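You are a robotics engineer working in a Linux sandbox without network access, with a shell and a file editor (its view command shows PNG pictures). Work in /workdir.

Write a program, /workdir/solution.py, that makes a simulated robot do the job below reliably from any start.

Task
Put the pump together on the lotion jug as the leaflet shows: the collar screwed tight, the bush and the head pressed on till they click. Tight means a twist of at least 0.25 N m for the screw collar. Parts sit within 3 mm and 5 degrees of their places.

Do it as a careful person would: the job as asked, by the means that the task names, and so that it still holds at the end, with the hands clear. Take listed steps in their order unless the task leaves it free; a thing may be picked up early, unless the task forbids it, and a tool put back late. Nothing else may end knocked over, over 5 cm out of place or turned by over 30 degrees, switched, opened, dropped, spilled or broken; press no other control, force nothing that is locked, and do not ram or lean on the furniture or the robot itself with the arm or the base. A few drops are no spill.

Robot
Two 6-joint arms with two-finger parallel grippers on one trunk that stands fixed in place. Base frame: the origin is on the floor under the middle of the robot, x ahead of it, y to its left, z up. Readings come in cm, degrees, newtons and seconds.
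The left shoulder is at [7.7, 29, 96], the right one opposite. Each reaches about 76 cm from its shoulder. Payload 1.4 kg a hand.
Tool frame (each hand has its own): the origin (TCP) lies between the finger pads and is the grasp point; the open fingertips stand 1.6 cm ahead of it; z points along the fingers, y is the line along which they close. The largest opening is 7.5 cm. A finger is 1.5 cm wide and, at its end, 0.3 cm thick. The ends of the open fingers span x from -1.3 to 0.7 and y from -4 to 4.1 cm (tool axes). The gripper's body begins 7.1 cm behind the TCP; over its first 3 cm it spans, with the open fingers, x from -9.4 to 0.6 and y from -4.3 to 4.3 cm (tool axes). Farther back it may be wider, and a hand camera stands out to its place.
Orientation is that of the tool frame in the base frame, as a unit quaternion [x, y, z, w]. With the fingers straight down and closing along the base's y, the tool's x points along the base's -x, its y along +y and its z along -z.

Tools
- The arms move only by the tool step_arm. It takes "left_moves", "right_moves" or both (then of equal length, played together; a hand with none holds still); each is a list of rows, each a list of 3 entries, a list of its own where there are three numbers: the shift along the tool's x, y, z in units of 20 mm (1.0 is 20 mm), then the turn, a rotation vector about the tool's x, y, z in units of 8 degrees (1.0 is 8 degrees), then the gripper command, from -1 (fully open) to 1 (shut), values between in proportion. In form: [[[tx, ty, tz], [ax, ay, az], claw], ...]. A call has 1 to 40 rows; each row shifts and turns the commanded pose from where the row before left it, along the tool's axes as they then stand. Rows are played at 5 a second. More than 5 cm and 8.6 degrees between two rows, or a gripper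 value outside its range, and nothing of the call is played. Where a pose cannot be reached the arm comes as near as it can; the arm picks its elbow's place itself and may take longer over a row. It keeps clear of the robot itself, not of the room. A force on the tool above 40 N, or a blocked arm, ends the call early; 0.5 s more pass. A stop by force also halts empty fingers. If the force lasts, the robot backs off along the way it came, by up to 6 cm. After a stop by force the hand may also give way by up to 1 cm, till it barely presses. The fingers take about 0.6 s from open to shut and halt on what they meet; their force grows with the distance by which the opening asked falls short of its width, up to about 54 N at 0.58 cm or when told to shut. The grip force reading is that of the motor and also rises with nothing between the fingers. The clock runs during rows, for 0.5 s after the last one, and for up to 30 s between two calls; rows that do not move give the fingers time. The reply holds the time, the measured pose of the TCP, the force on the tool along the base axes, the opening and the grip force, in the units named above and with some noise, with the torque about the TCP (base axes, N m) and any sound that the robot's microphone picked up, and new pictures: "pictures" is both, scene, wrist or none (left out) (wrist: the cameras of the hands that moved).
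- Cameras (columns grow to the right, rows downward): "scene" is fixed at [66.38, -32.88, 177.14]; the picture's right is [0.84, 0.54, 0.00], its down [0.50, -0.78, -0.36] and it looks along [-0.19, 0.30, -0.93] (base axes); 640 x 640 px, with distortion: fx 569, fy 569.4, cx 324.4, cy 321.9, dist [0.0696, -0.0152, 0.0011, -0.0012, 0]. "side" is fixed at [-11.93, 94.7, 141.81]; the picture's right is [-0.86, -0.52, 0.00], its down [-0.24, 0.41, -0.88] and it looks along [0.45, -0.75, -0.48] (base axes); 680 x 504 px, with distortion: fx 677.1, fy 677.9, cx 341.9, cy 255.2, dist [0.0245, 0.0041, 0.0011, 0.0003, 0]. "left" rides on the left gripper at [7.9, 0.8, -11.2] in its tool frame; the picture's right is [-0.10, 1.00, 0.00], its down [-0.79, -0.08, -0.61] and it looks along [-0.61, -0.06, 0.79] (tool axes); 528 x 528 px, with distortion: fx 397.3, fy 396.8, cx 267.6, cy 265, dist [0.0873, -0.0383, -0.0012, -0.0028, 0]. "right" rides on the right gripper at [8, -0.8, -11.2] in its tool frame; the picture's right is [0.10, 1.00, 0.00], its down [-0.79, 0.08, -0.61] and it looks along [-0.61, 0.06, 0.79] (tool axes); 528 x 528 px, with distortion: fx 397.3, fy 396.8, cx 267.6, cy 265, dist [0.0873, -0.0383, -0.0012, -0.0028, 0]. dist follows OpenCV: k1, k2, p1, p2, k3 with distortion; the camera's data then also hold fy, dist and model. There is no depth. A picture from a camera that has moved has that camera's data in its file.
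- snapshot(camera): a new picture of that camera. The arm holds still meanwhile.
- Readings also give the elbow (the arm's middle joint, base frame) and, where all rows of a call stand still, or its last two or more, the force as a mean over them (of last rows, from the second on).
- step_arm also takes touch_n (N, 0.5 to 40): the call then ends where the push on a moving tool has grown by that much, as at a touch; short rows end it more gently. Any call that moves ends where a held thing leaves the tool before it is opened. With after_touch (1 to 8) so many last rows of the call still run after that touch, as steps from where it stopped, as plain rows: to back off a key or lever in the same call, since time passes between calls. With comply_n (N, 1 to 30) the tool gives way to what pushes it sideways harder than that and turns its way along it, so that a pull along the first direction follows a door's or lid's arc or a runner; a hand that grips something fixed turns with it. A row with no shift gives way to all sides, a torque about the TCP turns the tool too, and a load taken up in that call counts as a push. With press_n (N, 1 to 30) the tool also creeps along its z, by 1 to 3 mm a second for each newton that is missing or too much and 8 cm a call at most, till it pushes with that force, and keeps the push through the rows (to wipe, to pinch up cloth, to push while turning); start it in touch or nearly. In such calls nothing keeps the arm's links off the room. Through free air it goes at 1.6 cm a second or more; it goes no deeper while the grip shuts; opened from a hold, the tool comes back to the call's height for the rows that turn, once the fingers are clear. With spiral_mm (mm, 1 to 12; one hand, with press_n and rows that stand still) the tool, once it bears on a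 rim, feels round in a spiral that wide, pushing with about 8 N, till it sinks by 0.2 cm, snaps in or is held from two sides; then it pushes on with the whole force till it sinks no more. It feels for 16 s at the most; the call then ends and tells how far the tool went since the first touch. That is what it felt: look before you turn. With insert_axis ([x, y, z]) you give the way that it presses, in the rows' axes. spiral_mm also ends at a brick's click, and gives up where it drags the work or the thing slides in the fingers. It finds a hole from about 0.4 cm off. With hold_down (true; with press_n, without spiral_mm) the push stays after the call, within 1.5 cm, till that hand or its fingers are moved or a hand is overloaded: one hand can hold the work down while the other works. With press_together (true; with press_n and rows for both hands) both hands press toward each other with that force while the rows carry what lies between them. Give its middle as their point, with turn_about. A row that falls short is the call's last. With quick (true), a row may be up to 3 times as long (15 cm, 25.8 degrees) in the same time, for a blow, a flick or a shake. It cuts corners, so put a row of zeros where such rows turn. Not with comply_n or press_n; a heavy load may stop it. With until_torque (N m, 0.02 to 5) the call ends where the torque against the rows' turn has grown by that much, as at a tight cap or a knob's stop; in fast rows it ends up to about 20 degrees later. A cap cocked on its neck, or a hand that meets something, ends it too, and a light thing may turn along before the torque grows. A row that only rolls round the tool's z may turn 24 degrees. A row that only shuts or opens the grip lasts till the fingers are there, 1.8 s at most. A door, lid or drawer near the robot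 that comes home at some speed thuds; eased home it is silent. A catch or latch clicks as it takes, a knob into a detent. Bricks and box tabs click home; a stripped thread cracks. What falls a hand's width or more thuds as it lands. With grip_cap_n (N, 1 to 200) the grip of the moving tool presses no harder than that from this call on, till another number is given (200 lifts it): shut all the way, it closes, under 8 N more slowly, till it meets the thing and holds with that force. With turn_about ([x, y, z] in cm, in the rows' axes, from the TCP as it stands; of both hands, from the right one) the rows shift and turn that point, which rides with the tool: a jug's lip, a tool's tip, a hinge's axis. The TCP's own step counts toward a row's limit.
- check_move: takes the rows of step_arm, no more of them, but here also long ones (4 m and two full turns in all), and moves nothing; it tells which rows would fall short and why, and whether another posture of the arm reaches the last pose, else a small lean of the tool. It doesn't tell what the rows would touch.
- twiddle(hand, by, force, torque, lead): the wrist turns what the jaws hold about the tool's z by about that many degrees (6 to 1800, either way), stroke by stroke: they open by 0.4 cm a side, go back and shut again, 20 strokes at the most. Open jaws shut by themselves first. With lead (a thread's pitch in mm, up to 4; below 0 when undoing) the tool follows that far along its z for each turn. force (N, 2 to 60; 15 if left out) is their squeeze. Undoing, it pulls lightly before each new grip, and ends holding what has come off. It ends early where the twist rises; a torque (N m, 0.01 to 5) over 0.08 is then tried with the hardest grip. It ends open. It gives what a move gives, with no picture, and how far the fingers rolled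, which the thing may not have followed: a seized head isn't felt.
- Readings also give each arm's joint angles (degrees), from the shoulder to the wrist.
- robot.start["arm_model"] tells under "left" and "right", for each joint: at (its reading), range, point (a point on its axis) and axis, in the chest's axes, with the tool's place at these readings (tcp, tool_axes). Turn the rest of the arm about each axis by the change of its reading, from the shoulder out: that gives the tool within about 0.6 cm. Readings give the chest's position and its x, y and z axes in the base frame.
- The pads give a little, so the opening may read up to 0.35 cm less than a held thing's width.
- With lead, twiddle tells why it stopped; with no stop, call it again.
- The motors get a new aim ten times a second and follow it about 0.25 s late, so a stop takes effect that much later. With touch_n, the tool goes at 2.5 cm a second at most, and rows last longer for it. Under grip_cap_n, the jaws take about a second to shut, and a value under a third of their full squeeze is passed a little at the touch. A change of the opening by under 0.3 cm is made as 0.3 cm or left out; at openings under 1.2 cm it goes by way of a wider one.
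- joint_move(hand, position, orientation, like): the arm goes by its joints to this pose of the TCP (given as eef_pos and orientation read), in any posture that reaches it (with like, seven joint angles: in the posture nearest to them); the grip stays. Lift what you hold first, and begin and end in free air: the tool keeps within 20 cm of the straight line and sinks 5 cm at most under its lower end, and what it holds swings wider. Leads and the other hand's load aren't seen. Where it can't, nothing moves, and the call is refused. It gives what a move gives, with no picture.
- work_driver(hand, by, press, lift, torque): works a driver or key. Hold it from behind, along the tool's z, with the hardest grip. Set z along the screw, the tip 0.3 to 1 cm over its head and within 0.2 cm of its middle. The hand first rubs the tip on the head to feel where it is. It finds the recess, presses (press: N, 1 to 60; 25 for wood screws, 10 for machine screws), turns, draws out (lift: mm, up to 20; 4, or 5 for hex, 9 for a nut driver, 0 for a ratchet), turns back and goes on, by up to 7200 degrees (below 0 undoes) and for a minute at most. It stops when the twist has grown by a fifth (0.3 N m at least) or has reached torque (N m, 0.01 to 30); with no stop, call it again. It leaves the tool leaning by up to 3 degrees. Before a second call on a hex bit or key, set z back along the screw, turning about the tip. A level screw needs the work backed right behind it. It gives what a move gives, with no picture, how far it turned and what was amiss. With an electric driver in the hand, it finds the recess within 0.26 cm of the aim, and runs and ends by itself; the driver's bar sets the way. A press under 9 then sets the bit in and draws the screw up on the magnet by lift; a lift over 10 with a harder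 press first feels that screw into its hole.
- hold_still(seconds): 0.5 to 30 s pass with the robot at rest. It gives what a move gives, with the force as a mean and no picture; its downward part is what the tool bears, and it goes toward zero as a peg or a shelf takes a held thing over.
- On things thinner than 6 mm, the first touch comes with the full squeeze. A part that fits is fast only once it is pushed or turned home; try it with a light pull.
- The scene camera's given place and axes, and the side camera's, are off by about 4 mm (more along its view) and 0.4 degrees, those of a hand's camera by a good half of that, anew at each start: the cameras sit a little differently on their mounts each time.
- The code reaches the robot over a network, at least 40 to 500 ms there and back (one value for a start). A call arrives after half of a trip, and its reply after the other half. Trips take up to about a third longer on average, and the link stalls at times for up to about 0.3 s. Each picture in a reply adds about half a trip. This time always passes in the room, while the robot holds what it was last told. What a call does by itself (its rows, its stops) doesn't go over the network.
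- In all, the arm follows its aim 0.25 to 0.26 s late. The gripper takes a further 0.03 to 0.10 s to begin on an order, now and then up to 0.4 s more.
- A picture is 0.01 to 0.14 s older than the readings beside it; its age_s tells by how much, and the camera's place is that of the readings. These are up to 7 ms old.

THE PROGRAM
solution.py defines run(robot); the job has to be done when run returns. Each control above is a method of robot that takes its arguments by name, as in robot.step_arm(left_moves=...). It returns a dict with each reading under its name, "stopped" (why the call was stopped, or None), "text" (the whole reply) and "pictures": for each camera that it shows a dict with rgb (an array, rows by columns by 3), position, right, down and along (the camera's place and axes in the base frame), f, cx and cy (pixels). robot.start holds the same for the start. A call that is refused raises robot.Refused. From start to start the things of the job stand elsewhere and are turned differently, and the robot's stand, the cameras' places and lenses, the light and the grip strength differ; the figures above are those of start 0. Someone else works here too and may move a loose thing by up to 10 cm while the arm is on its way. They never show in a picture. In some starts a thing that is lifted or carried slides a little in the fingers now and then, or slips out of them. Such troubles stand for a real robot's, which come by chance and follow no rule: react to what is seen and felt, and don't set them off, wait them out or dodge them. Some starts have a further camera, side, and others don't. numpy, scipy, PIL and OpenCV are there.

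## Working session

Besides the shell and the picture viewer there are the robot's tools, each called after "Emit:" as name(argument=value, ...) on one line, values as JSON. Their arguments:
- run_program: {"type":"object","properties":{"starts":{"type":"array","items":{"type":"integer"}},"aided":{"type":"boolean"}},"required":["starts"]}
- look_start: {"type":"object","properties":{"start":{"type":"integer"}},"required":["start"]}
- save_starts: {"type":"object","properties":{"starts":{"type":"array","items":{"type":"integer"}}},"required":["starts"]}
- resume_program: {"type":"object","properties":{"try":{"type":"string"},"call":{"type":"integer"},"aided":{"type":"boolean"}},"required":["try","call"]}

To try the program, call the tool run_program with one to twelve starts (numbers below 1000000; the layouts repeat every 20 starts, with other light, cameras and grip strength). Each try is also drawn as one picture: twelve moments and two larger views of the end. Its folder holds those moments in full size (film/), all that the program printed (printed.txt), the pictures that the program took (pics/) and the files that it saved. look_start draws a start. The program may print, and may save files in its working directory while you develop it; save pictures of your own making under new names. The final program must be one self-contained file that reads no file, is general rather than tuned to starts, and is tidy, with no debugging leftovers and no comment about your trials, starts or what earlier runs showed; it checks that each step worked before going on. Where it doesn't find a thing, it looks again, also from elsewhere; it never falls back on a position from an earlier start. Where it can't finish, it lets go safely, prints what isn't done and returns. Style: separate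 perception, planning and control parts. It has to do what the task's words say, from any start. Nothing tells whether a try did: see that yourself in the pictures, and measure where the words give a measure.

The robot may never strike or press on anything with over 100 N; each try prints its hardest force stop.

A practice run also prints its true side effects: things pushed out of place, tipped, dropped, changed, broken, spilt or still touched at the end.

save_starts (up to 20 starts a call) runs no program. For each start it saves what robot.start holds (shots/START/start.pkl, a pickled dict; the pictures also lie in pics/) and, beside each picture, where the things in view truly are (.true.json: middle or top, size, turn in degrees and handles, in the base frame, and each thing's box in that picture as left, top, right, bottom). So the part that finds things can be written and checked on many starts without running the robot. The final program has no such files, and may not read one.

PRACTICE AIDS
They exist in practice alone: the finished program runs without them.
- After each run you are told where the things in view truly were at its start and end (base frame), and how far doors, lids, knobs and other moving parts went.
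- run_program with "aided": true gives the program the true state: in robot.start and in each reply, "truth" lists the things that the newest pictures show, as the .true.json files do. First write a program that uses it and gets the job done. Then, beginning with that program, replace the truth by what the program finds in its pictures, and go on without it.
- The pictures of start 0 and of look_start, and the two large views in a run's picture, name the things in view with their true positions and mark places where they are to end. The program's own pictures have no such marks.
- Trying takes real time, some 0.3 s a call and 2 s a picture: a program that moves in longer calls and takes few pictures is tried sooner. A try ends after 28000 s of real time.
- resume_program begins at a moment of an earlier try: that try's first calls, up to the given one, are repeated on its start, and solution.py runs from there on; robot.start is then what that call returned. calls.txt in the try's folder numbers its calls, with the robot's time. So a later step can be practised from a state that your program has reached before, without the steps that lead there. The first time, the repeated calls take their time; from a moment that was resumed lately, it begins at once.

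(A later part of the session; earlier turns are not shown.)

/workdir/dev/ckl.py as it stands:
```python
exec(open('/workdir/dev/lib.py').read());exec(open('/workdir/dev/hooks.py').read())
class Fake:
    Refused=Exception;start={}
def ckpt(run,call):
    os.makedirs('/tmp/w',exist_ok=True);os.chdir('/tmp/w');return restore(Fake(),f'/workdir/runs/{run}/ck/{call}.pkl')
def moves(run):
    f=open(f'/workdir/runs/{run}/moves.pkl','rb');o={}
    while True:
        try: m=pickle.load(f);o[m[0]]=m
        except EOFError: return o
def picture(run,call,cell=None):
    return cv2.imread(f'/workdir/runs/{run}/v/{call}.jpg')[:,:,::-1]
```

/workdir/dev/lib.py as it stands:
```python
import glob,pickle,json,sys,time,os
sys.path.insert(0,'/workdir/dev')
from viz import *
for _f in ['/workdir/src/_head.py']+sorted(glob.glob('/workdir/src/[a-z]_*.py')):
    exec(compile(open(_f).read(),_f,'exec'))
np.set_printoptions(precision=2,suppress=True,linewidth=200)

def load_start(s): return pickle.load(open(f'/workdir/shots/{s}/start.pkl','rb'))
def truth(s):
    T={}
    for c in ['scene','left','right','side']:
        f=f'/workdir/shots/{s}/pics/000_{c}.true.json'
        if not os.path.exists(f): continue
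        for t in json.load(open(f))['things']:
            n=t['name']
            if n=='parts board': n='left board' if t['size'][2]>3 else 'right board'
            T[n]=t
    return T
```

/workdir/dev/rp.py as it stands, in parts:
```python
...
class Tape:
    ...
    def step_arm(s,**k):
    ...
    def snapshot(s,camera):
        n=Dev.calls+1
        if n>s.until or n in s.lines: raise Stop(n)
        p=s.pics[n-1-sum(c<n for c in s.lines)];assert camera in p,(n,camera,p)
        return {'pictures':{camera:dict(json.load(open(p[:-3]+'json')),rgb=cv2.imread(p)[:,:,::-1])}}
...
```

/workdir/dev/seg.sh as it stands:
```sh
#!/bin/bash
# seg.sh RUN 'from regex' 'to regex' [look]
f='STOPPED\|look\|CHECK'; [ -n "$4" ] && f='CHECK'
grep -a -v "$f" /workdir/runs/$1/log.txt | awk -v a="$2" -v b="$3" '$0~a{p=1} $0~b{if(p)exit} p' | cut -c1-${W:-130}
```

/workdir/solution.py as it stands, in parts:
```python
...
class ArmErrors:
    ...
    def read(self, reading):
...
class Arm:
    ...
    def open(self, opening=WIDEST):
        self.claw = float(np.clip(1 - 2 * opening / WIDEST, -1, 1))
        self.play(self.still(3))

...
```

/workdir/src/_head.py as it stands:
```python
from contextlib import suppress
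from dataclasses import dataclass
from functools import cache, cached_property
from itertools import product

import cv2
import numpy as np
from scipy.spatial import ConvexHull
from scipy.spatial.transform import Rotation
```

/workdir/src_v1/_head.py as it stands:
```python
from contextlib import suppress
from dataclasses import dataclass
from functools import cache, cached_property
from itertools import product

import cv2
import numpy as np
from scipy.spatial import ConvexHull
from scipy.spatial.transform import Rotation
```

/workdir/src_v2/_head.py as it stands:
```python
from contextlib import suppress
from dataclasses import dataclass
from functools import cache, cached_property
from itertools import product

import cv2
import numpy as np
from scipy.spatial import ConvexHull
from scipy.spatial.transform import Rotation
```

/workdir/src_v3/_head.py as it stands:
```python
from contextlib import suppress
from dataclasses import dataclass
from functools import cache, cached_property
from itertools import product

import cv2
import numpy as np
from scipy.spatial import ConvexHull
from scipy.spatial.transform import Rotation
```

Emit:
run_program(starts=[240,241,244,245,246,251,256,259,253,258,254,242], aided=true)

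```text
start 240: the program ran to its end; ended at 1323 s after 494 calls; force stops 0; side effects: none; picture: runs/031_start240/film.png
truly, at the start (base frame, cm): neck gasket middle [40.5, 14.1, 75.7], turned -87.0 degrees; pump barrel middle [53.3, 12.4, 76.5], turned 94.0 degrees; steel ball middle [49.6, 34.1, 75.5], turned -85.0 degrees; pump spring middle [34.6, 32.7, 77.0], turned -92.0 degrees; pump piston middle [44.9, 29.1, 78.3], turned 63.0 degrees; blue ball middle [36.7, -37.3, 75.4], turned -35.0 degrees; lock clip middle [62.8, -36.6, 75.0], turned 19.0 degrees; guide bush middle [47.0, -24.0, 75.7], turned 98.0 degrees; screw collar middle [53.6, -18.5, 75.9], turned 55.0 degrees; pump head middle [43.3, -40.1, 76.2], turned -123.0 degrees; parts board middle [47.0, 21.5, 76.1], turned -87.0 degrees; lotion jug middle [47.5, -3.0, 80.9], turned -90.0 degrees; parts board middle [45.4, -29.6, 75.0], turned -83.0 degrees; jug holder middle [47.5, -3.0, 75.5], turned -90.0 degrees
truly, at the end (base frame, cm): neck gasket middle [47.5, -3.0, 86.7], turned -48.0 degrees; pump barrel middle [47.5, -3.0, 82.1], turned -5.0 degrees; steel ball middle [47.5, -3.0, 81.2], turned -157.0 degrees; pump spring middle [47.6, -3.0, 83.4], turned 165.0 degrees; pump piston middle [47.5, -3.0, 89.1], turned 17.0 degrees; blue ball middle [47.6, -3.0, 91.8], turned 12.0 degrees; lock clip middle [48.3, -3.0, 90.2], turned -93.0 degrees; guide bush middle [47.5, -3.0, 88.3], turned 113.0 degrees; screw collar middle [47.5, -3.0, 86.3], turned -117.0 degrees; pump head middle [45.7, -3.0, 92.6], turned -92.0 degrees; parts board middle [45.4, -29.6, 75.0], turned -83.0 degrees; parts board middle [47.0, 21.5, 76.1], turned -87.0 degrees
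clip: stopped in row 5 (right hand): the held thing left the tool; the commanded pose is now the measured one

start 241: the program ran to its end; ended at 696 s after 264 calls; force stops 0; side effects: pump barrel on the floor; picture: runs/031_start241/film.png
truly, at the start (base frame, cm): neck gasket middle [45.5, 12.4, 75.7], turned -81.0 degrees; pump barrel middle [38.0, 27.2, 76.5], turned 72.0 degrees; steel ball middle [51.3, 31.7, 75.5], turned -58.0 degrees; pump spring middle [58.5, 29.9, 77.0], turned 47.0 degrees; pump piston middle [51.4, 8.1, 78.3], turned 15.0 degrees; blue ball middle [56.3, -46.8, 75.4], turned -99.0 degrees; lock clip middle [55.4, -37.9, 75.8], turned 166.0 degrees; guide bush middle [56.7, -30.4, 75.7], turned 63.0 degrees; screw collar middle [62.0, -24.9, 75.8], turned -103.0 degrees; pump head middle [45.5, -39.9, 76.2], turned 84.0 degrees; parts board middle [57.1, -37.4, 75.0], turned -104.0 degrees; parts board middle [51.3, 20.4, 76.1], turned -81.0 degrees
truly, at the end (base frame, cm): neck gasket middle [52.5, -8.1, 86.8], turned -147.0 degrees; pump barrel middle [21.1, 19.1, 3.7], turned 83.0 degrees; steel ball middle [51.3, 31.8, 75.5], turned -58.0 degrees; pump spring middle [58.5, 29.9, 77.0], turned 47.0 degrees; pump piston middle [51.4, 8.2, 78.3], turned 16.0 degrees; blue ball middle [56.3, -46.8, 75.4], turned -99.0 degrees; lock clip middle [55.4, -37.9, 75.8], turned 166.0 degrees; guide bush middle [56.7, -30.4, 75.7], turned 63.0 degrees; screw collar middle [62.0, -24.9, 75.8], turned -103.0 degrees; pump head middle [45.5, -39.9, 76.2], turned 84.0 degrees; parts board middle [57.1, -37.4, 75.0], turned -104.0 degrees; parts board middle [51.3, 20.5, 76.1], turned -81.0 degrees
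solution.py:1393: RuntimeWarning: Mean of empty slice.
  inside, around = (view.likeness(name, picture.project(points[::len(points) // 50 + 1] + moves)).mean(1)
  ret = um.true_divide(
barrel: the barrel is not where it was

start 244: the program ran to its end; ended at 1115 s after 462 calls; force stops 0; side effects: none; picture: runs/031_start244/film.png
truly, at the start (base frame, cm): neck gasket middle [39.4, 22.2, 75.7], turned -101.0 degrees; pump barrel middle [60.7, 30.1, 76.4], turned -57.0 degrees; steel ball middle [34.6, 25.7, 75.5], turned 74.0 degrees; pump spring middle [40.6, 27.6, 77.0], turned -95.0 degrees; pump piston middle [46.0, 25.6, 78.3], turned 149.0 degrees; blue ball middle [39.8, -36.9, 75.4], turned -20.0 degrees; lock clip middle [48.3, -31.1, 75.8], turned -72.0 degrees; guide bush middle [54.6, -18.5, 75.7], turned 126.0 degrees; screw collar middle [61.5, -17.9, 75.6], turned 179.0 degrees; pump head middle [58.1, -34.6, 76.2], turned 42.0 degrees; lotion jug middle [47.5, 2.0, 80.9], turned -90.0 degrees; parts board middle [47.5, 27.8, 76.1], turned -101.0 degrees; jug holder middle [47.5, 2.0, 75.5], turned -90.0 degrees; parts board middle [48.7, -31.1, 75.0], turned -87.0 degrees
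truly, at the end (base frame, cm): neck gasket middle [47.5, 2.0, 86.7], turned -25.0 degrees; pump barrel middle [47.5, 2.0, 82.1], turned -34.0 degrees; steel ball middle [47.5, 2.0, 81.2], turned 43.0 degrees; pump spring middle [47.5, 2.1, 83.4], turned -118.0 degrees; pump piston middle [47.5, 2.0, 89.1], turned 125.0 degrees; blue ball middle [47.6, 2.0, 91.8], turned 37.0 degrees; lock clip middle [48.3, 1.9, 90.2], turned -97.0 degrees; guide bush middle [47.5, 2.0, 88.3], turned 149.0 degrees; screw collar middle [47.5, 2.0, 86.3], turned -2.0 degrees; pump head middle [45.7, 2.1, 92.6], turned -93.0 degrees; parts board middle [48.7, -31.1, 75.0], turned -87.0 degrees; parts board middle [47.5, 27.8, 76.1], turned -101.0 degrees

start 245: the program ran to its end; ended at 1267 s after 516 calls; force stops 0; side effects: none; picture: runs/031_start245/film.png
truly, at the start (base frame, cm): neck gasket middle [34.0, 29.8, 75.7], turned -96.0 degrees; pump barrel middle [57.2, 43.8, 75.8], turned 76.0 degrees; steel ball middle [37.2, 40.6, 75.5], turned 71.0 degrees; pump spring middle [50.5, 19.8, 75.2], turned 173.0 degrees; pump piston middle [39.6, 33.7, 78.3], turned -108.0 degrees; blue ball middle [37.9, -17.3, 75.4], turned -177.0 degrees; lock clip middle [45.3, -21.7, 75.8], turned 95.0 degrees; guide bush middle [28.6, -20.5, 75.5], turned 81.0 degrees; screw collar middle [55.5, -34.3, 75.7], turned 176.0 degrees; pump head middle [55.5, -22.6, 75.4], turned -87.0 degrees; lotion jug middle [42.5, 7.0, 80.9], turned -90.0 degrees; jug holder middle [42.5, 7.0, 75.5], turned -90.0 degrees; parts board middle [43.0, -22.2, 75.0], turned -92.0 degrees; parts board middle [41.7, 36.1, 76.1], turned -96.0 degrees
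truly, at the end (base frame, cm): neck gasket middle [42.6, 7.0, 86.7], turned 146.0 degrees; pump barrel middle [42.5, 7.0, 82.1], turned -49.0 degrees; steel ball middle [42.5, 7.0, 81.2], turned 26.0 degrees; pump piston middle [42.5, 7.0, 89.1], turned -155.0 degrees; blue ball middle [42.6, 7.1, 91.8], turned -152.0 degrees; lock clip middle [43.3, 7.0, 90.2], turned -90.0 degrees; guide bush middle [42.5, 7.0, 88.3], turned -19.0 degrees; screw collar middle [42.5, 7.0, 86.3], turned 55.0 degrees; pump head middle [40.7, 7.1, 92.6], turned -93.0 degrees; parts board middle [41.8, 36.1, 76.1], turned -96.0 degrees; parts board middle [43.0, -22.2, 75.0], turned -92.0 degrees
steel ball: the steel ball is not where it was
spring: the spring does not lie as it seemed to
spring: the spring does not lie as it seemed to

start 246: the simulator could not run this start; take another

start 251: the program ran to its end; ended at 1384 s after 581 calls; force stops 0; side effects: none; picture: runs/031_start251/film.png
truly, at the start (base frame, cm): neck gasket middle [47.3, 19.1, 75.7], turned -85.0 degrees; pump barrel middle [64.9, 14.9, 76.4], turned -143.0 degrees; steel ball middle [53.7, 12.7, 74.7], turned 162.0 degrees; pump spring middle [37.5, 32.3, 75.2], turned -74.0 degrees; pump piston middle [43.7, 32.2, 78.3], turned 109.0 degrees; blue ball middle [62.8, -39.5, 75.4], turned 171.0 degrees; lock clip middle [66.5, -34.4, 75.3], turned -7.0 degrees; guide bush middle [41.8, -17.9, 75.3], turned -86.0 degrees; screw collar middle [38.5, -39.6, 75.7], turned -4.0 degrees; pump head middle [53.1, -37.2, 76.2], turned 19.0 degrees; lotion jug middle [52.5, -3.0, 80.9], turned -90.0 degrees; jug holder middle [52.5, -3.0, 75.5], turned -90.0 degrees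; parts board middle [53.7, 26.6, 76.1], turned -85.0 degrees; parts board middle [52.5, -32.0, 75.0], turned -90.0 degrees
truly, at the end (base frame, cm): neck gasket middle [52.5, -2.9, 86.7], turned -49.0 degrees; pump barrel middle [52.5, -3.0, 82.1], turned -1.0 degrees; steel ball middle [52.5, -3.0, 81.2], turned -158.0 degrees; pump spring middle [52.5, -3.0, 83.4], turned 97.0 degrees; pump piston middle [52.5, -3.0, 89.1], turned 96.0 degrees; lock clip middle [53.3, -3.1, 90.2], turned -95.0 degrees; guide bush middle [52.5, -3.0, 88.3], turned -141.0 degrees; screw collar middle [52.5, -3.0, 86.3], turned 156.0 degrees; pump head middle [50.7, -2.9, 92.6], turned -93.0 degrees; parts board middle [52.5, -32.0, 75.0], turned -90.0 degrees; parts board middle [53.7, 26.6, 76.1], turned -85.0 degrees
bush: the bush does not lie as it seemed to
bush: the bush cannot be made out
blue ball: the blue ball is not where it was
clip: the clip does not lie as it seemed to
clip: the clip does not lie as it seemed to
clip: the clip does not lie as it seemed to
clip: the clip does not lie as it seemed to

start 256: the program ran to its end; ended at 1273 s after 514 calls; force stops 0; side effects: none; picture: runs/031_start256/film.png
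truly, at the start (base frame, cm): neck gasket middle [35.3, 17.3, 75.7], turned -94.0 degrees; pump barrel middle [53.9, 15.9, 76.4], turned 122.0 degrees; steel ball middle [48.4, 33.9, 75.5], turned 108.0 degrees; pump spring middle [35.8, 31.6, 77.0], turned -80.0 degrees; pump piston middle [61.3, 34.0, 75.1], turned 85.0 degrees; blue ball middle [32.4, -38.4, 75.4], turned -112.0 degrees; lock clip middle [35.9, -27.5, 75.8], turned -15.0 degrees; guide bush middle [45.2, -20.7, 75.7], turned 122.0 degrees; screw collar middle [29.4, -31.3, 75.9], turned -173.0 degrees; pump head middle [58.3, -33.7, 75.4], turned -177.0 degrees; lotion jug middle [42.5, -3.0, 80.9], turned -90.0 degrees; parts board middle [42.8, 23.8, 76.1], turned -94.0 degrees; jug holder middle [42.5, -3.0, 75.5], turned -90.0 degrees; parts board middle [42.5, -32.0, 75.0], turned -90.0 degrees
truly, at the end (base frame, cm): neck gasket middle [42.5, -3.0, 86.7], turned -34.0 degrees; pump barrel middle [42.5, -3.0, 82.1], turned 81.0 degrees; steel ball middle [42.5, -3.0, 81.2], turned -67.0 degrees; pump spring middle [42.5, -3.1, 83.4], turned -129.0 degrees; pump piston middle [42.6, -3.0, 89.1], turned 80.0 degrees; blue ball middle [42.5, -3.0, 91.8], turned -38.0 degrees; lock clip middle [43.3, -3.0, 90.2], turned -94.0 degrees; guide bush middle [42.5, -3.0, 88.3], turned 146.0 degrees; screw collar middle [42.5, -3.0, 86.3], turned -55.0 degrees; pump head middle [40.7, -2.9, 92.6], turned -93.0 degrees; parts board middle [42.5, -32.0, 75.0], turned -90.0 degrees; parts board middle [42.8, 23.8, 76.1], turned -94.0 degrees
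barrel: the barrel does not lie as it seemed to
barrel: the fingers did not shut on the barrel
collar: the collar does not lie as it seemed to

start 259: the simulator could not run this start; take another

start 253: the program ran to its end; ended at 1053 s after 432 calls; force stops 0; side effects: none; picture: runs/031_start253/film.png
truly, at the start (base frame, cm): neck gasket middle [38.0, 32.0, 75.7], turned -108.0 degrees; pump barrel middle [51.3, 23.6, 76.5], turned 125.0 degrees; steel ball middle [46.9, 40.8, 75.5], turned -27.0 degrees; pump spring middle [53.1, 42.3, 77.0], turned -161.0 degrees; pump piston middle [44.4, 28.2, 78.3], turned -38.0 degrees; blue ball middle [53.7, -22.7, 75.4], turned 148.0 degrees; lock clip middle [35.7, -25.9, 75.8], turned -159.0 degrees; guide bush middle [45.3, -12.9, 75.7], turned -34.0 degrees; screw collar middle [54.6, -10.0, 75.8], turned 113.0 degrees; pump head middle [44.4, -20.7, 76.2], turned 59.0 degrees; lotion jug middle [42.5, 7.0, 80.9], turned -90.0 degrees; jug holder middle [42.5, 7.0, 75.5], turned -90.0 degrees; parts board middle [46.8, 36.5, 76.1], turned -108.0 degrees; parts board middle [47.4, -21.8, 75.0], turned -105.0 degrees
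truly, at the end (base frame, cm): neck gasket middle [42.5, 7.0, 86.7], turned 142.0 degrees; pump barrel middle [42.5, 7.1, 82.1], turned 27.0 degrees; steel ball middle [42.5, 7.1, 81.2], turned 157.0 degrees; pump spring middle [42.6, 7.1, 83.4], turned 146.0 degrees; pump piston middle [42.6, 7.1, 89.1], turned -77.0 degrees; blue ball middle [42.6, 7.1, 91.8], turned -175.0 degrees; lock clip middle [43.3, 7.1, 90.2], turned -93.0 degrees; guide bush middle [42.5, 7.1, 88.3], turned -18.0 degrees; screw collar middle [42.5, 7.0, 86.3], turned -79.0 degrees; pump head middle [40.7, 7.2, 92.6], turned -93.0 degrees; parts board middle [46.8, 36.5, 76.1], turned -108.0 degrees; parts board middle [47.4, -21.8, 75.0], turned -105.0 degrees

start 258: the program ran to its end; ended at 1782 s after 845 calls; force stops 0; side effects: none; picture: runs/031_start258/film.png
truly, at the start (base frame, cm): neck gasket middle [45.4, 5.2, 75.7], turned -93.0 degrees; pump barrel middle [50.9, 29.3, 75.8], turned -53.0 degrees; steel ball middle [62.4, 20.6, 75.5], turned 137.0 degrees; pump spring middle [54.1, 12.7, 77.0], turned 165.0 degrees; pump piston middle [42.4, 19.1, 78.3], turned -91.0 degrees; blue ball middle [52.1, -39.2, 75.4], turned -5.0 degrees; lock clip middle [64.4, -49.0, 75.6], turned 111.0 degrees; guide bush middle [41.9, -31.3, 75.7], turned 89.0 degrees; screw collar middle [49.6, -30.8, 75.9], turned 12.0 degrees; pump head middle [46.6, -42.3, 76.2], turned 153.0 degrees; lotion jug middle [52.5, -13.0, 80.9], turned -90.0 degrees; jug holder middle [52.5, -13.0, 75.5], turned -90.0 degrees; parts board middle [50.3, -40.8, 75.0], turned -85.0 degrees; parts board middle [52.8, 11.8, 76.1], turned -93.0 degrees
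truly, at the end (base frame, cm): neck gasket middle [52.8, -13.1, 86.8], turned 114.0 degrees; pump barrel middle [52.7, -13.2, 82.2], turned -179.0 degrees; steel ball middle [52.7, -13.2, 81.2], turned 130.0 degrees; pump spring middle [52.8, -13.2, 83.4], turned 150.0 degrees; pump piston middle [53.3, -13.7, 89.2], turned -112.0 degrees; blue ball middle [52.1, -39.2, 75.4], turned -5.0 degrees; lock clip middle [64.4, -49.0, 75.6], turned 111.0 degrees; guide bush middle [42.7, 28.9, 75.5], turned 8.0 degrees; screw collar middle [49.6, -30.8, 75.9], turned 12.0 degrees; pump head middle [46.6, -42.3, 76.2], turned 153.0 degrees; parts board middle [50.3, -40.8, 75.0], turned -85.0 degrees
gasket: the gasket does not sit right
bush: the bush met something on its way down
bush: the bush met something on its way down
bush: the bush met something on its way down
bush: the bush met something on its way down
bush: the bush met something on its way down
bush: the bush met something on its way down
bush: the bush met something on its way down
bush: the bush met something on its way down
bush: the bush met something on its way down
bush: the bush met something on its way down
bush: the bush does not lie as it seemed to
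bush: the bush met something on its way down
bush: the bush met something on its way down
bush: the bush met something on its way down
bush: the bush met something on its way down
bush: the bush does not line up

start 254: the program ran to its end; ended at 1241 s after 490 calls; force stops 0; side effects: none; picture: runs/031_start254/film.png
truly, at the start (base frame, cm): neck gasket middle [37.3, 23.1, 75.7], turned -89.0 degrees; pump barrel middle [54.9, 31.6, 76.4], turned 128.0 degrees; steel ball middle [51.9, 18.9, 75.5], turned 115.0 degrees; pump spring middle [33.7, 34.4, 77.0], turned 42.0 degrees; pump piston middle [29.1, 12.9, 77.5], turned -168.0 degrees; blue ball middle [37.9, -27.5, 75.4], turned 165.0 degrees; lock clip middle [25.7, -31.2, 75.0], turned -77.0 degrees; guide bush middle [32.7, -21.3, 75.7], turned 140.0 degrees; screw collar middle [51.8, -26.4, 75.9], turned 121.0 degrees; pump head middle [51.6, -35.5, 76.2], turned 35.0 degrees; lotion jug middle [42.5, -3.0, 80.9], turned -90.0 degrees; jug holder middle [42.5, -3.0, 75.5], turned -90.0 degrees; parts board middle [44.2, 30.2, 76.1], turned -89.0 degrees; parts board middle [41.3, -30.8, 75.0], turned -99.0 degrees
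truly, at the end (base frame, cm): neck gasket middle [42.5, -3.0, 86.7], turned -50.0 degrees; pump barrel middle [42.5, -3.0, 82.1], turned -5.0 degrees; steel ball middle [42.5, -3.0, 81.2], turned 28.0 degrees; pump spring middle [42.5, -3.0, 83.4], turned -58.0 degrees; pump piston middle [42.6, -3.0, 89.1], turned 156.0 degrees; blue ball middle [42.6, -3.0, 91.8], turned -166.0 degrees; lock clip middle [43.3, -3.1, 90.2], turned -91.0 degrees; guide bush middle [42.5, -3.0, 88.3], turned 175.0 degrees; screw collar middle [42.5, -3.0, 86.3], turned -39.0 degrees; pump head middle [40.7, -3.0, 92.6], turned -92.0 degrees; parts board middle [41.3, -30.8, 75.0], turned -99.0 degrees; parts board middle [44.2, 30.2, 76.1], turned -89.0 degrees

start 242: the program ran to its end; ended at 1193 s after 530 calls; force stops 0; side effects: none; picture: runs/031_start242/film.png
truly, at the start (base frame, cm): neck gasket middle [28.4, 20.1, 75.7], turned -94.0 degrees; pump barrel middle [49.9, 37.2, 76.4], turned 31.0 degrees; steel ball middle [31.1, 30.6, 75.5], turned -147.0 degrees; pump spring middle [48.3, 28.7, 77.0], turned 16.0 degrees; pump piston middle [37.7, 27.1, 78.3], turned -4.0 degrees; blue ball middle [32.8, -26.8, 75.4], turned 0.0 degrees; lock clip middle [35.5, -32.3, 75.8], turned 159.0 degrees; guide bush middle [36.9, -11.2, 75.6], turned 178.0 degrees; screw collar middle [29.3, -18.8, 75.9], turned 73.0 degrees; pump head middle [44.2, -31.2, 76.2], turned 54.0 degrees; lotion jug middle [37.5, 2.0, 80.9], turned -90.0 degrees; jug holder middle [37.5, 2.0, 75.5], turned -90.0 degrees; parts board middle [35.9, 26.6, 76.1], turned -94.0 degrees; parts board middle [37.4, -26.0, 75.0], turned -97.0 degrees
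truly, at the end (base frame, cm): neck gasket middle [37.5, 2.0, 86.7], turned -38.0 degrees; pump barrel middle [37.5, 2.0, 82.1], turned -3.0 degrees; steel ball middle [37.5, 2.0, 81.2], turned 53.0 degrees; pump spring middle [37.5, 2.1, 83.4], turned -128.0 degrees; pump piston middle [37.6, 2.0, 89.1], turned -56.0 degrees; blue ball middle [37.6, 2.0, 91.8], turned 21.0 degrees; lock clip middle [38.3, 1.9, 90.2], turned -94.0 degrees; guide bush middle [37.5, 2.0, 88.3], turned 168.0 degrees; screw collar middle [37.5, 2.0, 86.3], turned -53.0 degrees; pump head middle [35.7, 2.1, 92.6], turned -93.0 degrees; parts board middle [35.9, 26.6, 76.1], turned -94.0 degrees; parts board middle [37.4, -26.0, 75.0], turned -97.0 degrees
spring: the spring does not lie as it seemed to
spring: the spring met something on its way down
```

```bash
cd /workdir; W=170 dev/seg.sh 031_start241 'TRUTH barrel' 'XXX' | grep -v "TRUTH \(sp\|st\|pi\|bu\|co\|bl\|cl\|he\)" | head -30; grep -a "look" runs/031_start241/log.txt | grep -a barrel | cut -c1-190 | head -20; grep -a heard runs/031_start241/replies.txt | cut -c1-40
```

```text
[21]    TRUTH barrel [38.0, 27.2, 76.5] tilt 84 yaw 72.00 @ 21 belief-true [ 0.05 -0.28  0.  ]
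[21] gasket OnJug r 2.2 90/40>30/40 h0.7 w0.6
[30] grasp error [-0.12 -0.14  0.14 -0.16  0.23 -0.03]
[31] SOUND thud
[31] opening 0.64 0.60
[33] gasket OnJug r 0.4 ->20/39 h0.4 w0.7
[41] miss [0.   0.06 0.  ] turn 0.28 height 0.13
[45]   on jug gasket True ['0.89/265 0.89/265 0.89/266', '0.91/320 0.91/320 0.91/320']
[45] rests gasket height 0.01 miss [0.03 0.11 0.  ] turn 0.04
[45]    TRUTH gasket [52.5, -8.1, 86.8] tilt 0 yaw -147.00 @ 45 belief-true [-0.02 -0.28 -0.04]
[45] barrel OnJug l 2.7 -18/4>-40/80 h3.4 w3.2
[49] SETBACK barrel the barrel is not where it was
[261] GIVE UP the barrel is nowhere to be seen
[264] END ['barrel', 'steel ball', 'spring', 'piston', 'bush', 'collar', 'blue ball', 'clip', 'head'] real 1621 cpu 203 sim 695.80
[25]   look right left board 0.68/2/320, gasket 0.92/3/320, barrel 0.72/2/320, steel ball 0.40/2/36, steel ball 0.77/0/36, spring 0.55/6/320, spring 0.55/1/320, piston 0.84/1/144
[27]   look right left board 0.68/3/320, gasket 0.89/2/320, barrel 0.73/1/320, steel ball 0.84/0/37, spring 0.62/4/320, piston 0.78/3/85
[29]   look right left board 0.70/1/320, gasket 0.83/2/320, barrel 0.73/1/320, steel ball 0.79/0/41, spring 0.71/1/320
[33]   look right left board 0.73/5/320, gasket 0.83/6/320, barrel! 0.04/0/241, barrel! 0.14/1/257, steel ball 0.82/0/43, spring 0.65/1/320, piston 0.64/0/35
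[49]   look left left board 0.85/12/310, barrel! 0.03/0/320, barrel! 0.11/9/317, steel ball 0.80/8/41
[31] step_arm {'right_moves': 6, 'pictur
```

View /workdir/runs/031_start241/film.png

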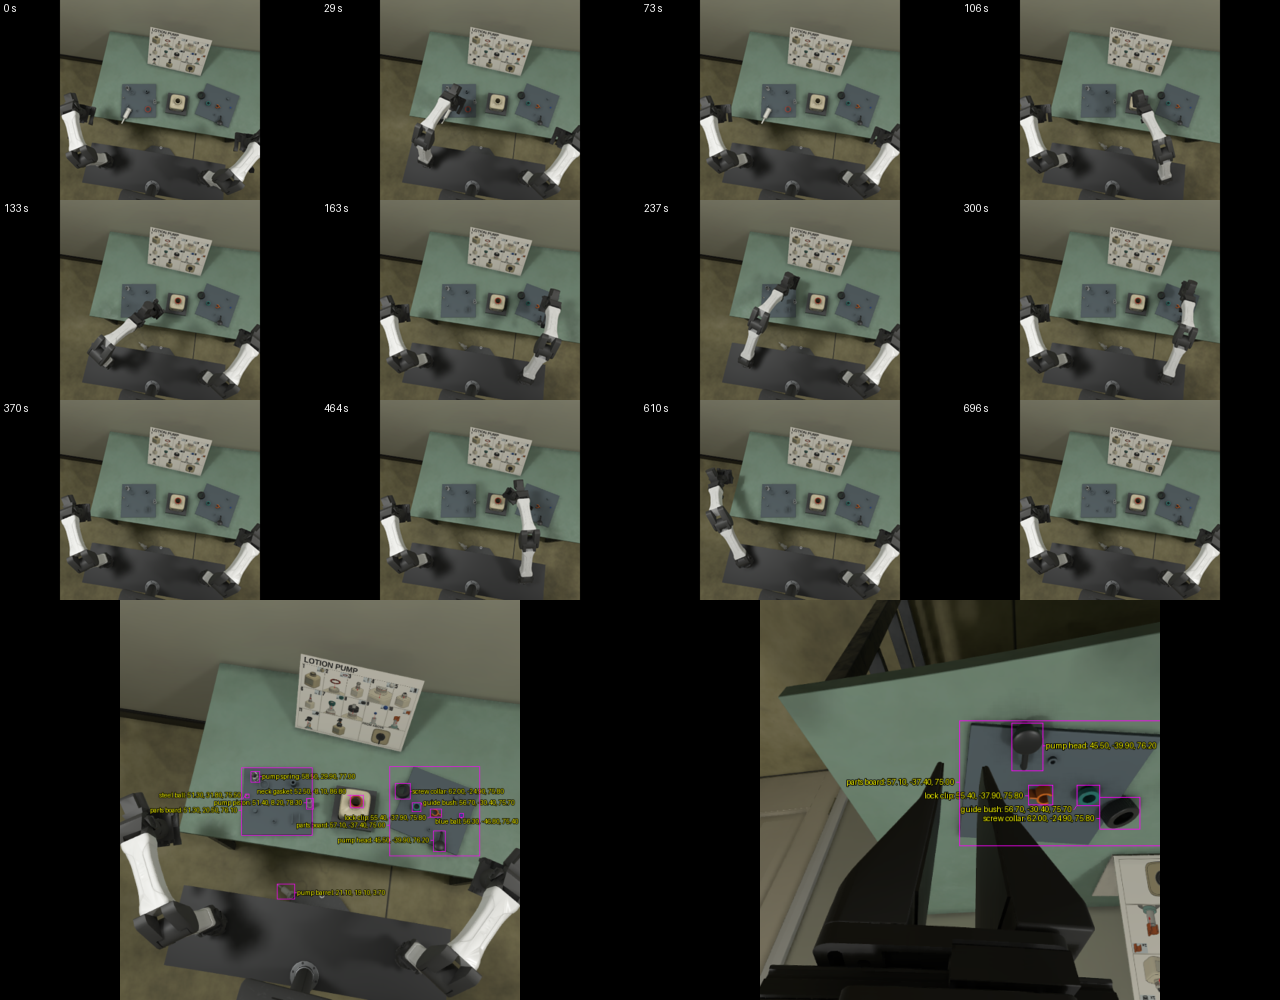

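```bash
cd /workdir; grep -a "^\[\(2[4-9]\|3[0-2]\)\]" runs/031_start241/replies.txt | awk -F'|' '{printf "%s",substr($1,1,5) substr($1,length($1)-12); for(i=2;i<=NF;i++) if ($i ~ /right_mean|right_eef|right_grip|heard/) printf "%s|", $i; print ""}' | cut -c1-300; python - <<'EOF'
import cv2,numpy as np
ims=[cv2.imread(f'/workdir/runs/031_start241/v/{c}.jpg') for c in (27,29,33)]
cv2.imwrite('/workdir/pics/v.png',np.hstack([i[:400] for i in ims]))
EOF
```

```text
[24] } time: 82.4  right_eef_pos: [43.03, 9.16, 80.74] | right_mean force: [-2.55, -1.79, 0.82] | right_grip_width: 2.14 |
[26] } time: 86.2  right_eef_pos: [43.64, 11.3, 78.32] | right_mean force: [-2.93, -3.18, 1.28] | right_grip_width: 2.14 |
[28] } time: 90.2  right_eef_pos: [43.53, 12.45, 76.96] | right_mean force: [-3.54, -3.45, 1.11] | right_grip_width: 2.14 |
[30] } time: 92.7  right_eef_pos: [43.5, 12.44, 76.95] | right_mean force: [1.35, 0.34, 0.46] | right_grip_width: 2.14 |
[31] } time: 95.7  right_eef_pos: [43.54, 12.47, 76.98] | right_mean force: [2.11, 0.4, 0.98] | right_grip_width: 0.64 | heard: thud|
[32] } time: 97.9  right_eef_pos: [43.68, 12.3, 78.54] | right_mean force: [0.67, 0.42, -2.11] | right_grip_width: 0.64 |
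```

View /workdir/pics/v.png

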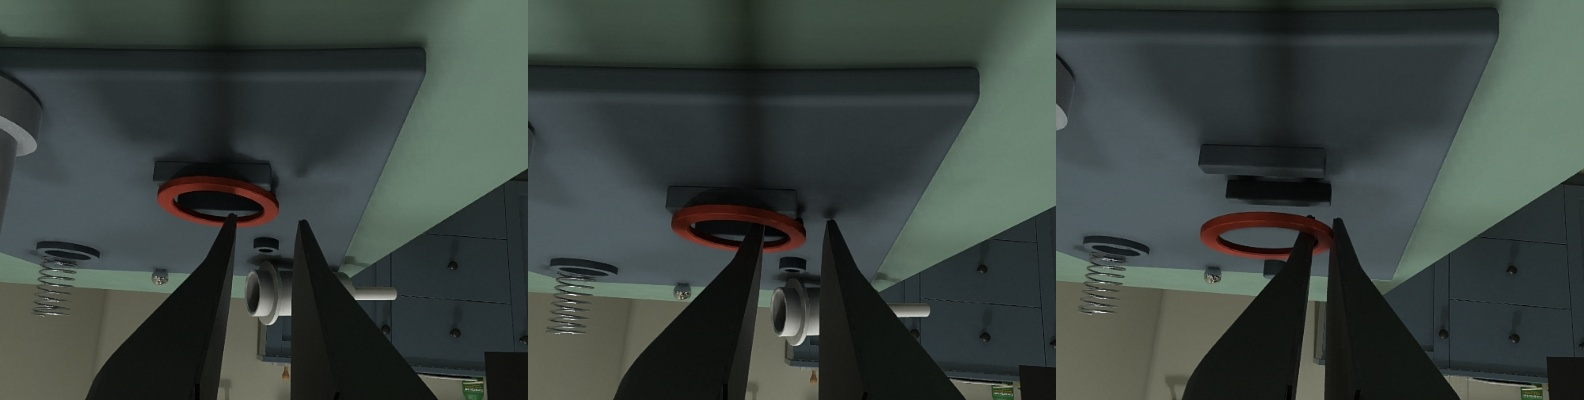

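```bash
cd /workdir; sed -n 26,36p runs/031_start241/calls.txt | cut -c1-200; python - <<'EOF'
exec(open('/workdir/dev/ckl.py').read())
m=moves('031_start241');rows=m[30][5]
open('/workdir/solution.py','w').write('''
def show(tag,r):
    t=r.get('truth') or []
    t=t['things'] if isinstance(t,dict) else t
    print(tag,r.get('time'),r.get('heard'),[(x['name'][-6:],x.get('centre'),x.get('yaw'),x.get('tilt')) for x in t if 'barrel' in x['name'] or 'board' in x['name'] and x['centre'][1]>0])
def run(robot):
    show('start',robot.snapshot(camera='scene'))
    rows=%r
    show('glide',robot.step_arm(right_moves=rows,pictures='scene'))
    show('shut',robot.step_arm(right_moves=[[[0,0,0],[0,0,0],1.0]]*1,pictures='scene',grip_cap_n=12.0))
    for k in range(3): show('after',robot.step_arm(right_moves=[[[0,0,0],[0,0,0],1.0]]*1,pictures='scene'))
'''%rows)
print(len(rows))
EOF
```

```text
26 86.2 s step_arm
27 86.6 s snapshot
28 90.2 s step_arm
29 90.6 s snapshot
30 92.7 s step_arm
31 95.7 s step_arm
32 97.9 s step_arm
33 98.3 s snapshot
34 105.5 s step_arm
35 110.9 s step_arm
36 111.3 s snapshot
3
```

Emit:
resume_program(try="031_start241", call=29, aided=true)

```text
start 241: the program ran to its end; ended at 100 s after 6 calls; force stops 0; side effects: pump barrel on the floor; pump gasket is still touched; picture: runs/032_start241/film.png
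truly, at the start (base frame, cm): neck gasket middle [45.5, 12.4, 75.7], turned -81.0 degrees; pump barrel middle [38.0, 27.2, 76.5], turned 72.0 degrees; steel ball middle [51.3, 31.7, 75.5], turned -58.0 degrees; pump spring middle [58.5, 29.9, 77.0], turned 47.0 degrees; pump piston middle [51.4, 8.1, 78.3], turned 15.0 degrees; blue ball middle [56.3, -46.8, 75.4], turned -99.0 degrees; lock clip middle [55.4, -37.9, 75.8], turned 166.0 degrees; guide bush middle [56.7, -30.4, 75.7], turned 63.0 degrees; screw collar middle [62.0, -24.9, 75.8], turned -103.0 degrees; pump head middle [45.5, -39.9, 76.2], turned 84.0 degrees; parts board middle [57.1, -37.4, 75.0], turned -104.0 degrees; parts board middle [51.3, 20.4, 76.1], turned -81.0 degrees
truly, at the end (base frame, cm): neck gasket middle [45.5, 12.5, 75.8], turned -77.0 degrees; pump barrel middle [29.4, 16.3, 1.7], turned -179.0 degrees; steel ball middle [51.3, 31.8, 75.5], turned -58.0 degrees; pump spring middle [58.5, 30.0, 77.0], turned 47.0 degrees; pump piston middle [51.5, 8.2, 78.3], turned 15.0 degrees; blue ball middle [56.3, -46.8, 75.4], turned -99.0 degrees; lock clip middle [55.4, -37.9, 75.8], turned 166.0 degrees; guide bush middle [56.7, -30.4, 75.7], turned 63.0 degrees; screw collar middle [62.0, -24.9, 75.8], turned -103.0 degrees; pump head middle [45.5, -39.9, 76.2], turned 84.0 degrees; parts board middle [51.4, 20.5, 76.1], turned -81.0 degrees; jug holder middle [52.5, -8.0, 75.5], turned -90.0 degrees; lotion jug middle [52.5, -8.0, 80.9], turned -90.0 degrees
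start None None [('barrel', [38.0, 27.2, 76.5], 72.0, 84), (' board', [51.3, 20.4, 76.1], -81.0, 0)]
glide 93.1 None [('barrel', [38.0, 27.2, 76.5], 72.0, 84), (' board', [51.3, 20.4, 76.1], -81.0, 0)]
shut 95.4 None [('barrel', [35.9, 23.4, 75.9], -126.0, 73), (' board', [51.4, 20.5, 76.1], -81.0, 0)]
after 96.8 thud [('barrel', [20.6, 15.4, 9.1], -176.0, 122), (' board', [51.4, 20.5, 76.1], -81.0, 0)]
after 98.1 thud [('barrel', [28.5, 16.4, 1.7], -163.0, 84), (' board', [51.4, 20.5, 76.1], -81.0, 0)]
after 99.4 None [('barrel', [29.4, 16.3, 1.7], -179.0, 84), (' board', [51.4, 20.5, 76.1], -81.0, 0)]
```

```bash
cd /workdir; wc -l src/*; cat build.py
```

```text
     9 src/_head.py
   334 src/a_geometry.py
   145 src/b_parts.py
    94 src/c_kinematics.py
   255 src/d_view.py
   166 src/e_belief.py
   286 src/f_scene.py
   167 src/g_finder.py
   528 src/m_planner.py
   190 src/p_control.py
   144 src/s_looking.py
   366 src/t_task.py
  2684 total
# usage: build.py            -> the final program
#        build.py dev [args of dev_run]   -> with logging hooks
import glob,sys
parts=[open(f).read().strip('\n') for f in ['/workdir/src/_head.py']+sorted(glob.glob('/workdir/src/[a-z]_*.py'))]
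text='\n\n\n'.join(parts)+'\n'
if sys.argv[1:2]==['dev']:
    hooks=open('/workdir/dev/hooks.py').read()
    text+="\nimport glob,pickle,json,sys,time,os\nnp.set_printoptions(precision=2,suppress=True,linewidth=200)\n"+hooks
    text+="\ndef run(robot):\n    dev_run(robot%s)\n"%''.join(','+a for a in sys.argv[2:])
else:
    text=''.join(l for l in text.splitlines(True) if not l.rstrip().endswith('#dev'))
compile(text,'solution.py','exec');open('/workdir/solution.py','w').write(text);print(len(text.splitlines()),'lines')
```

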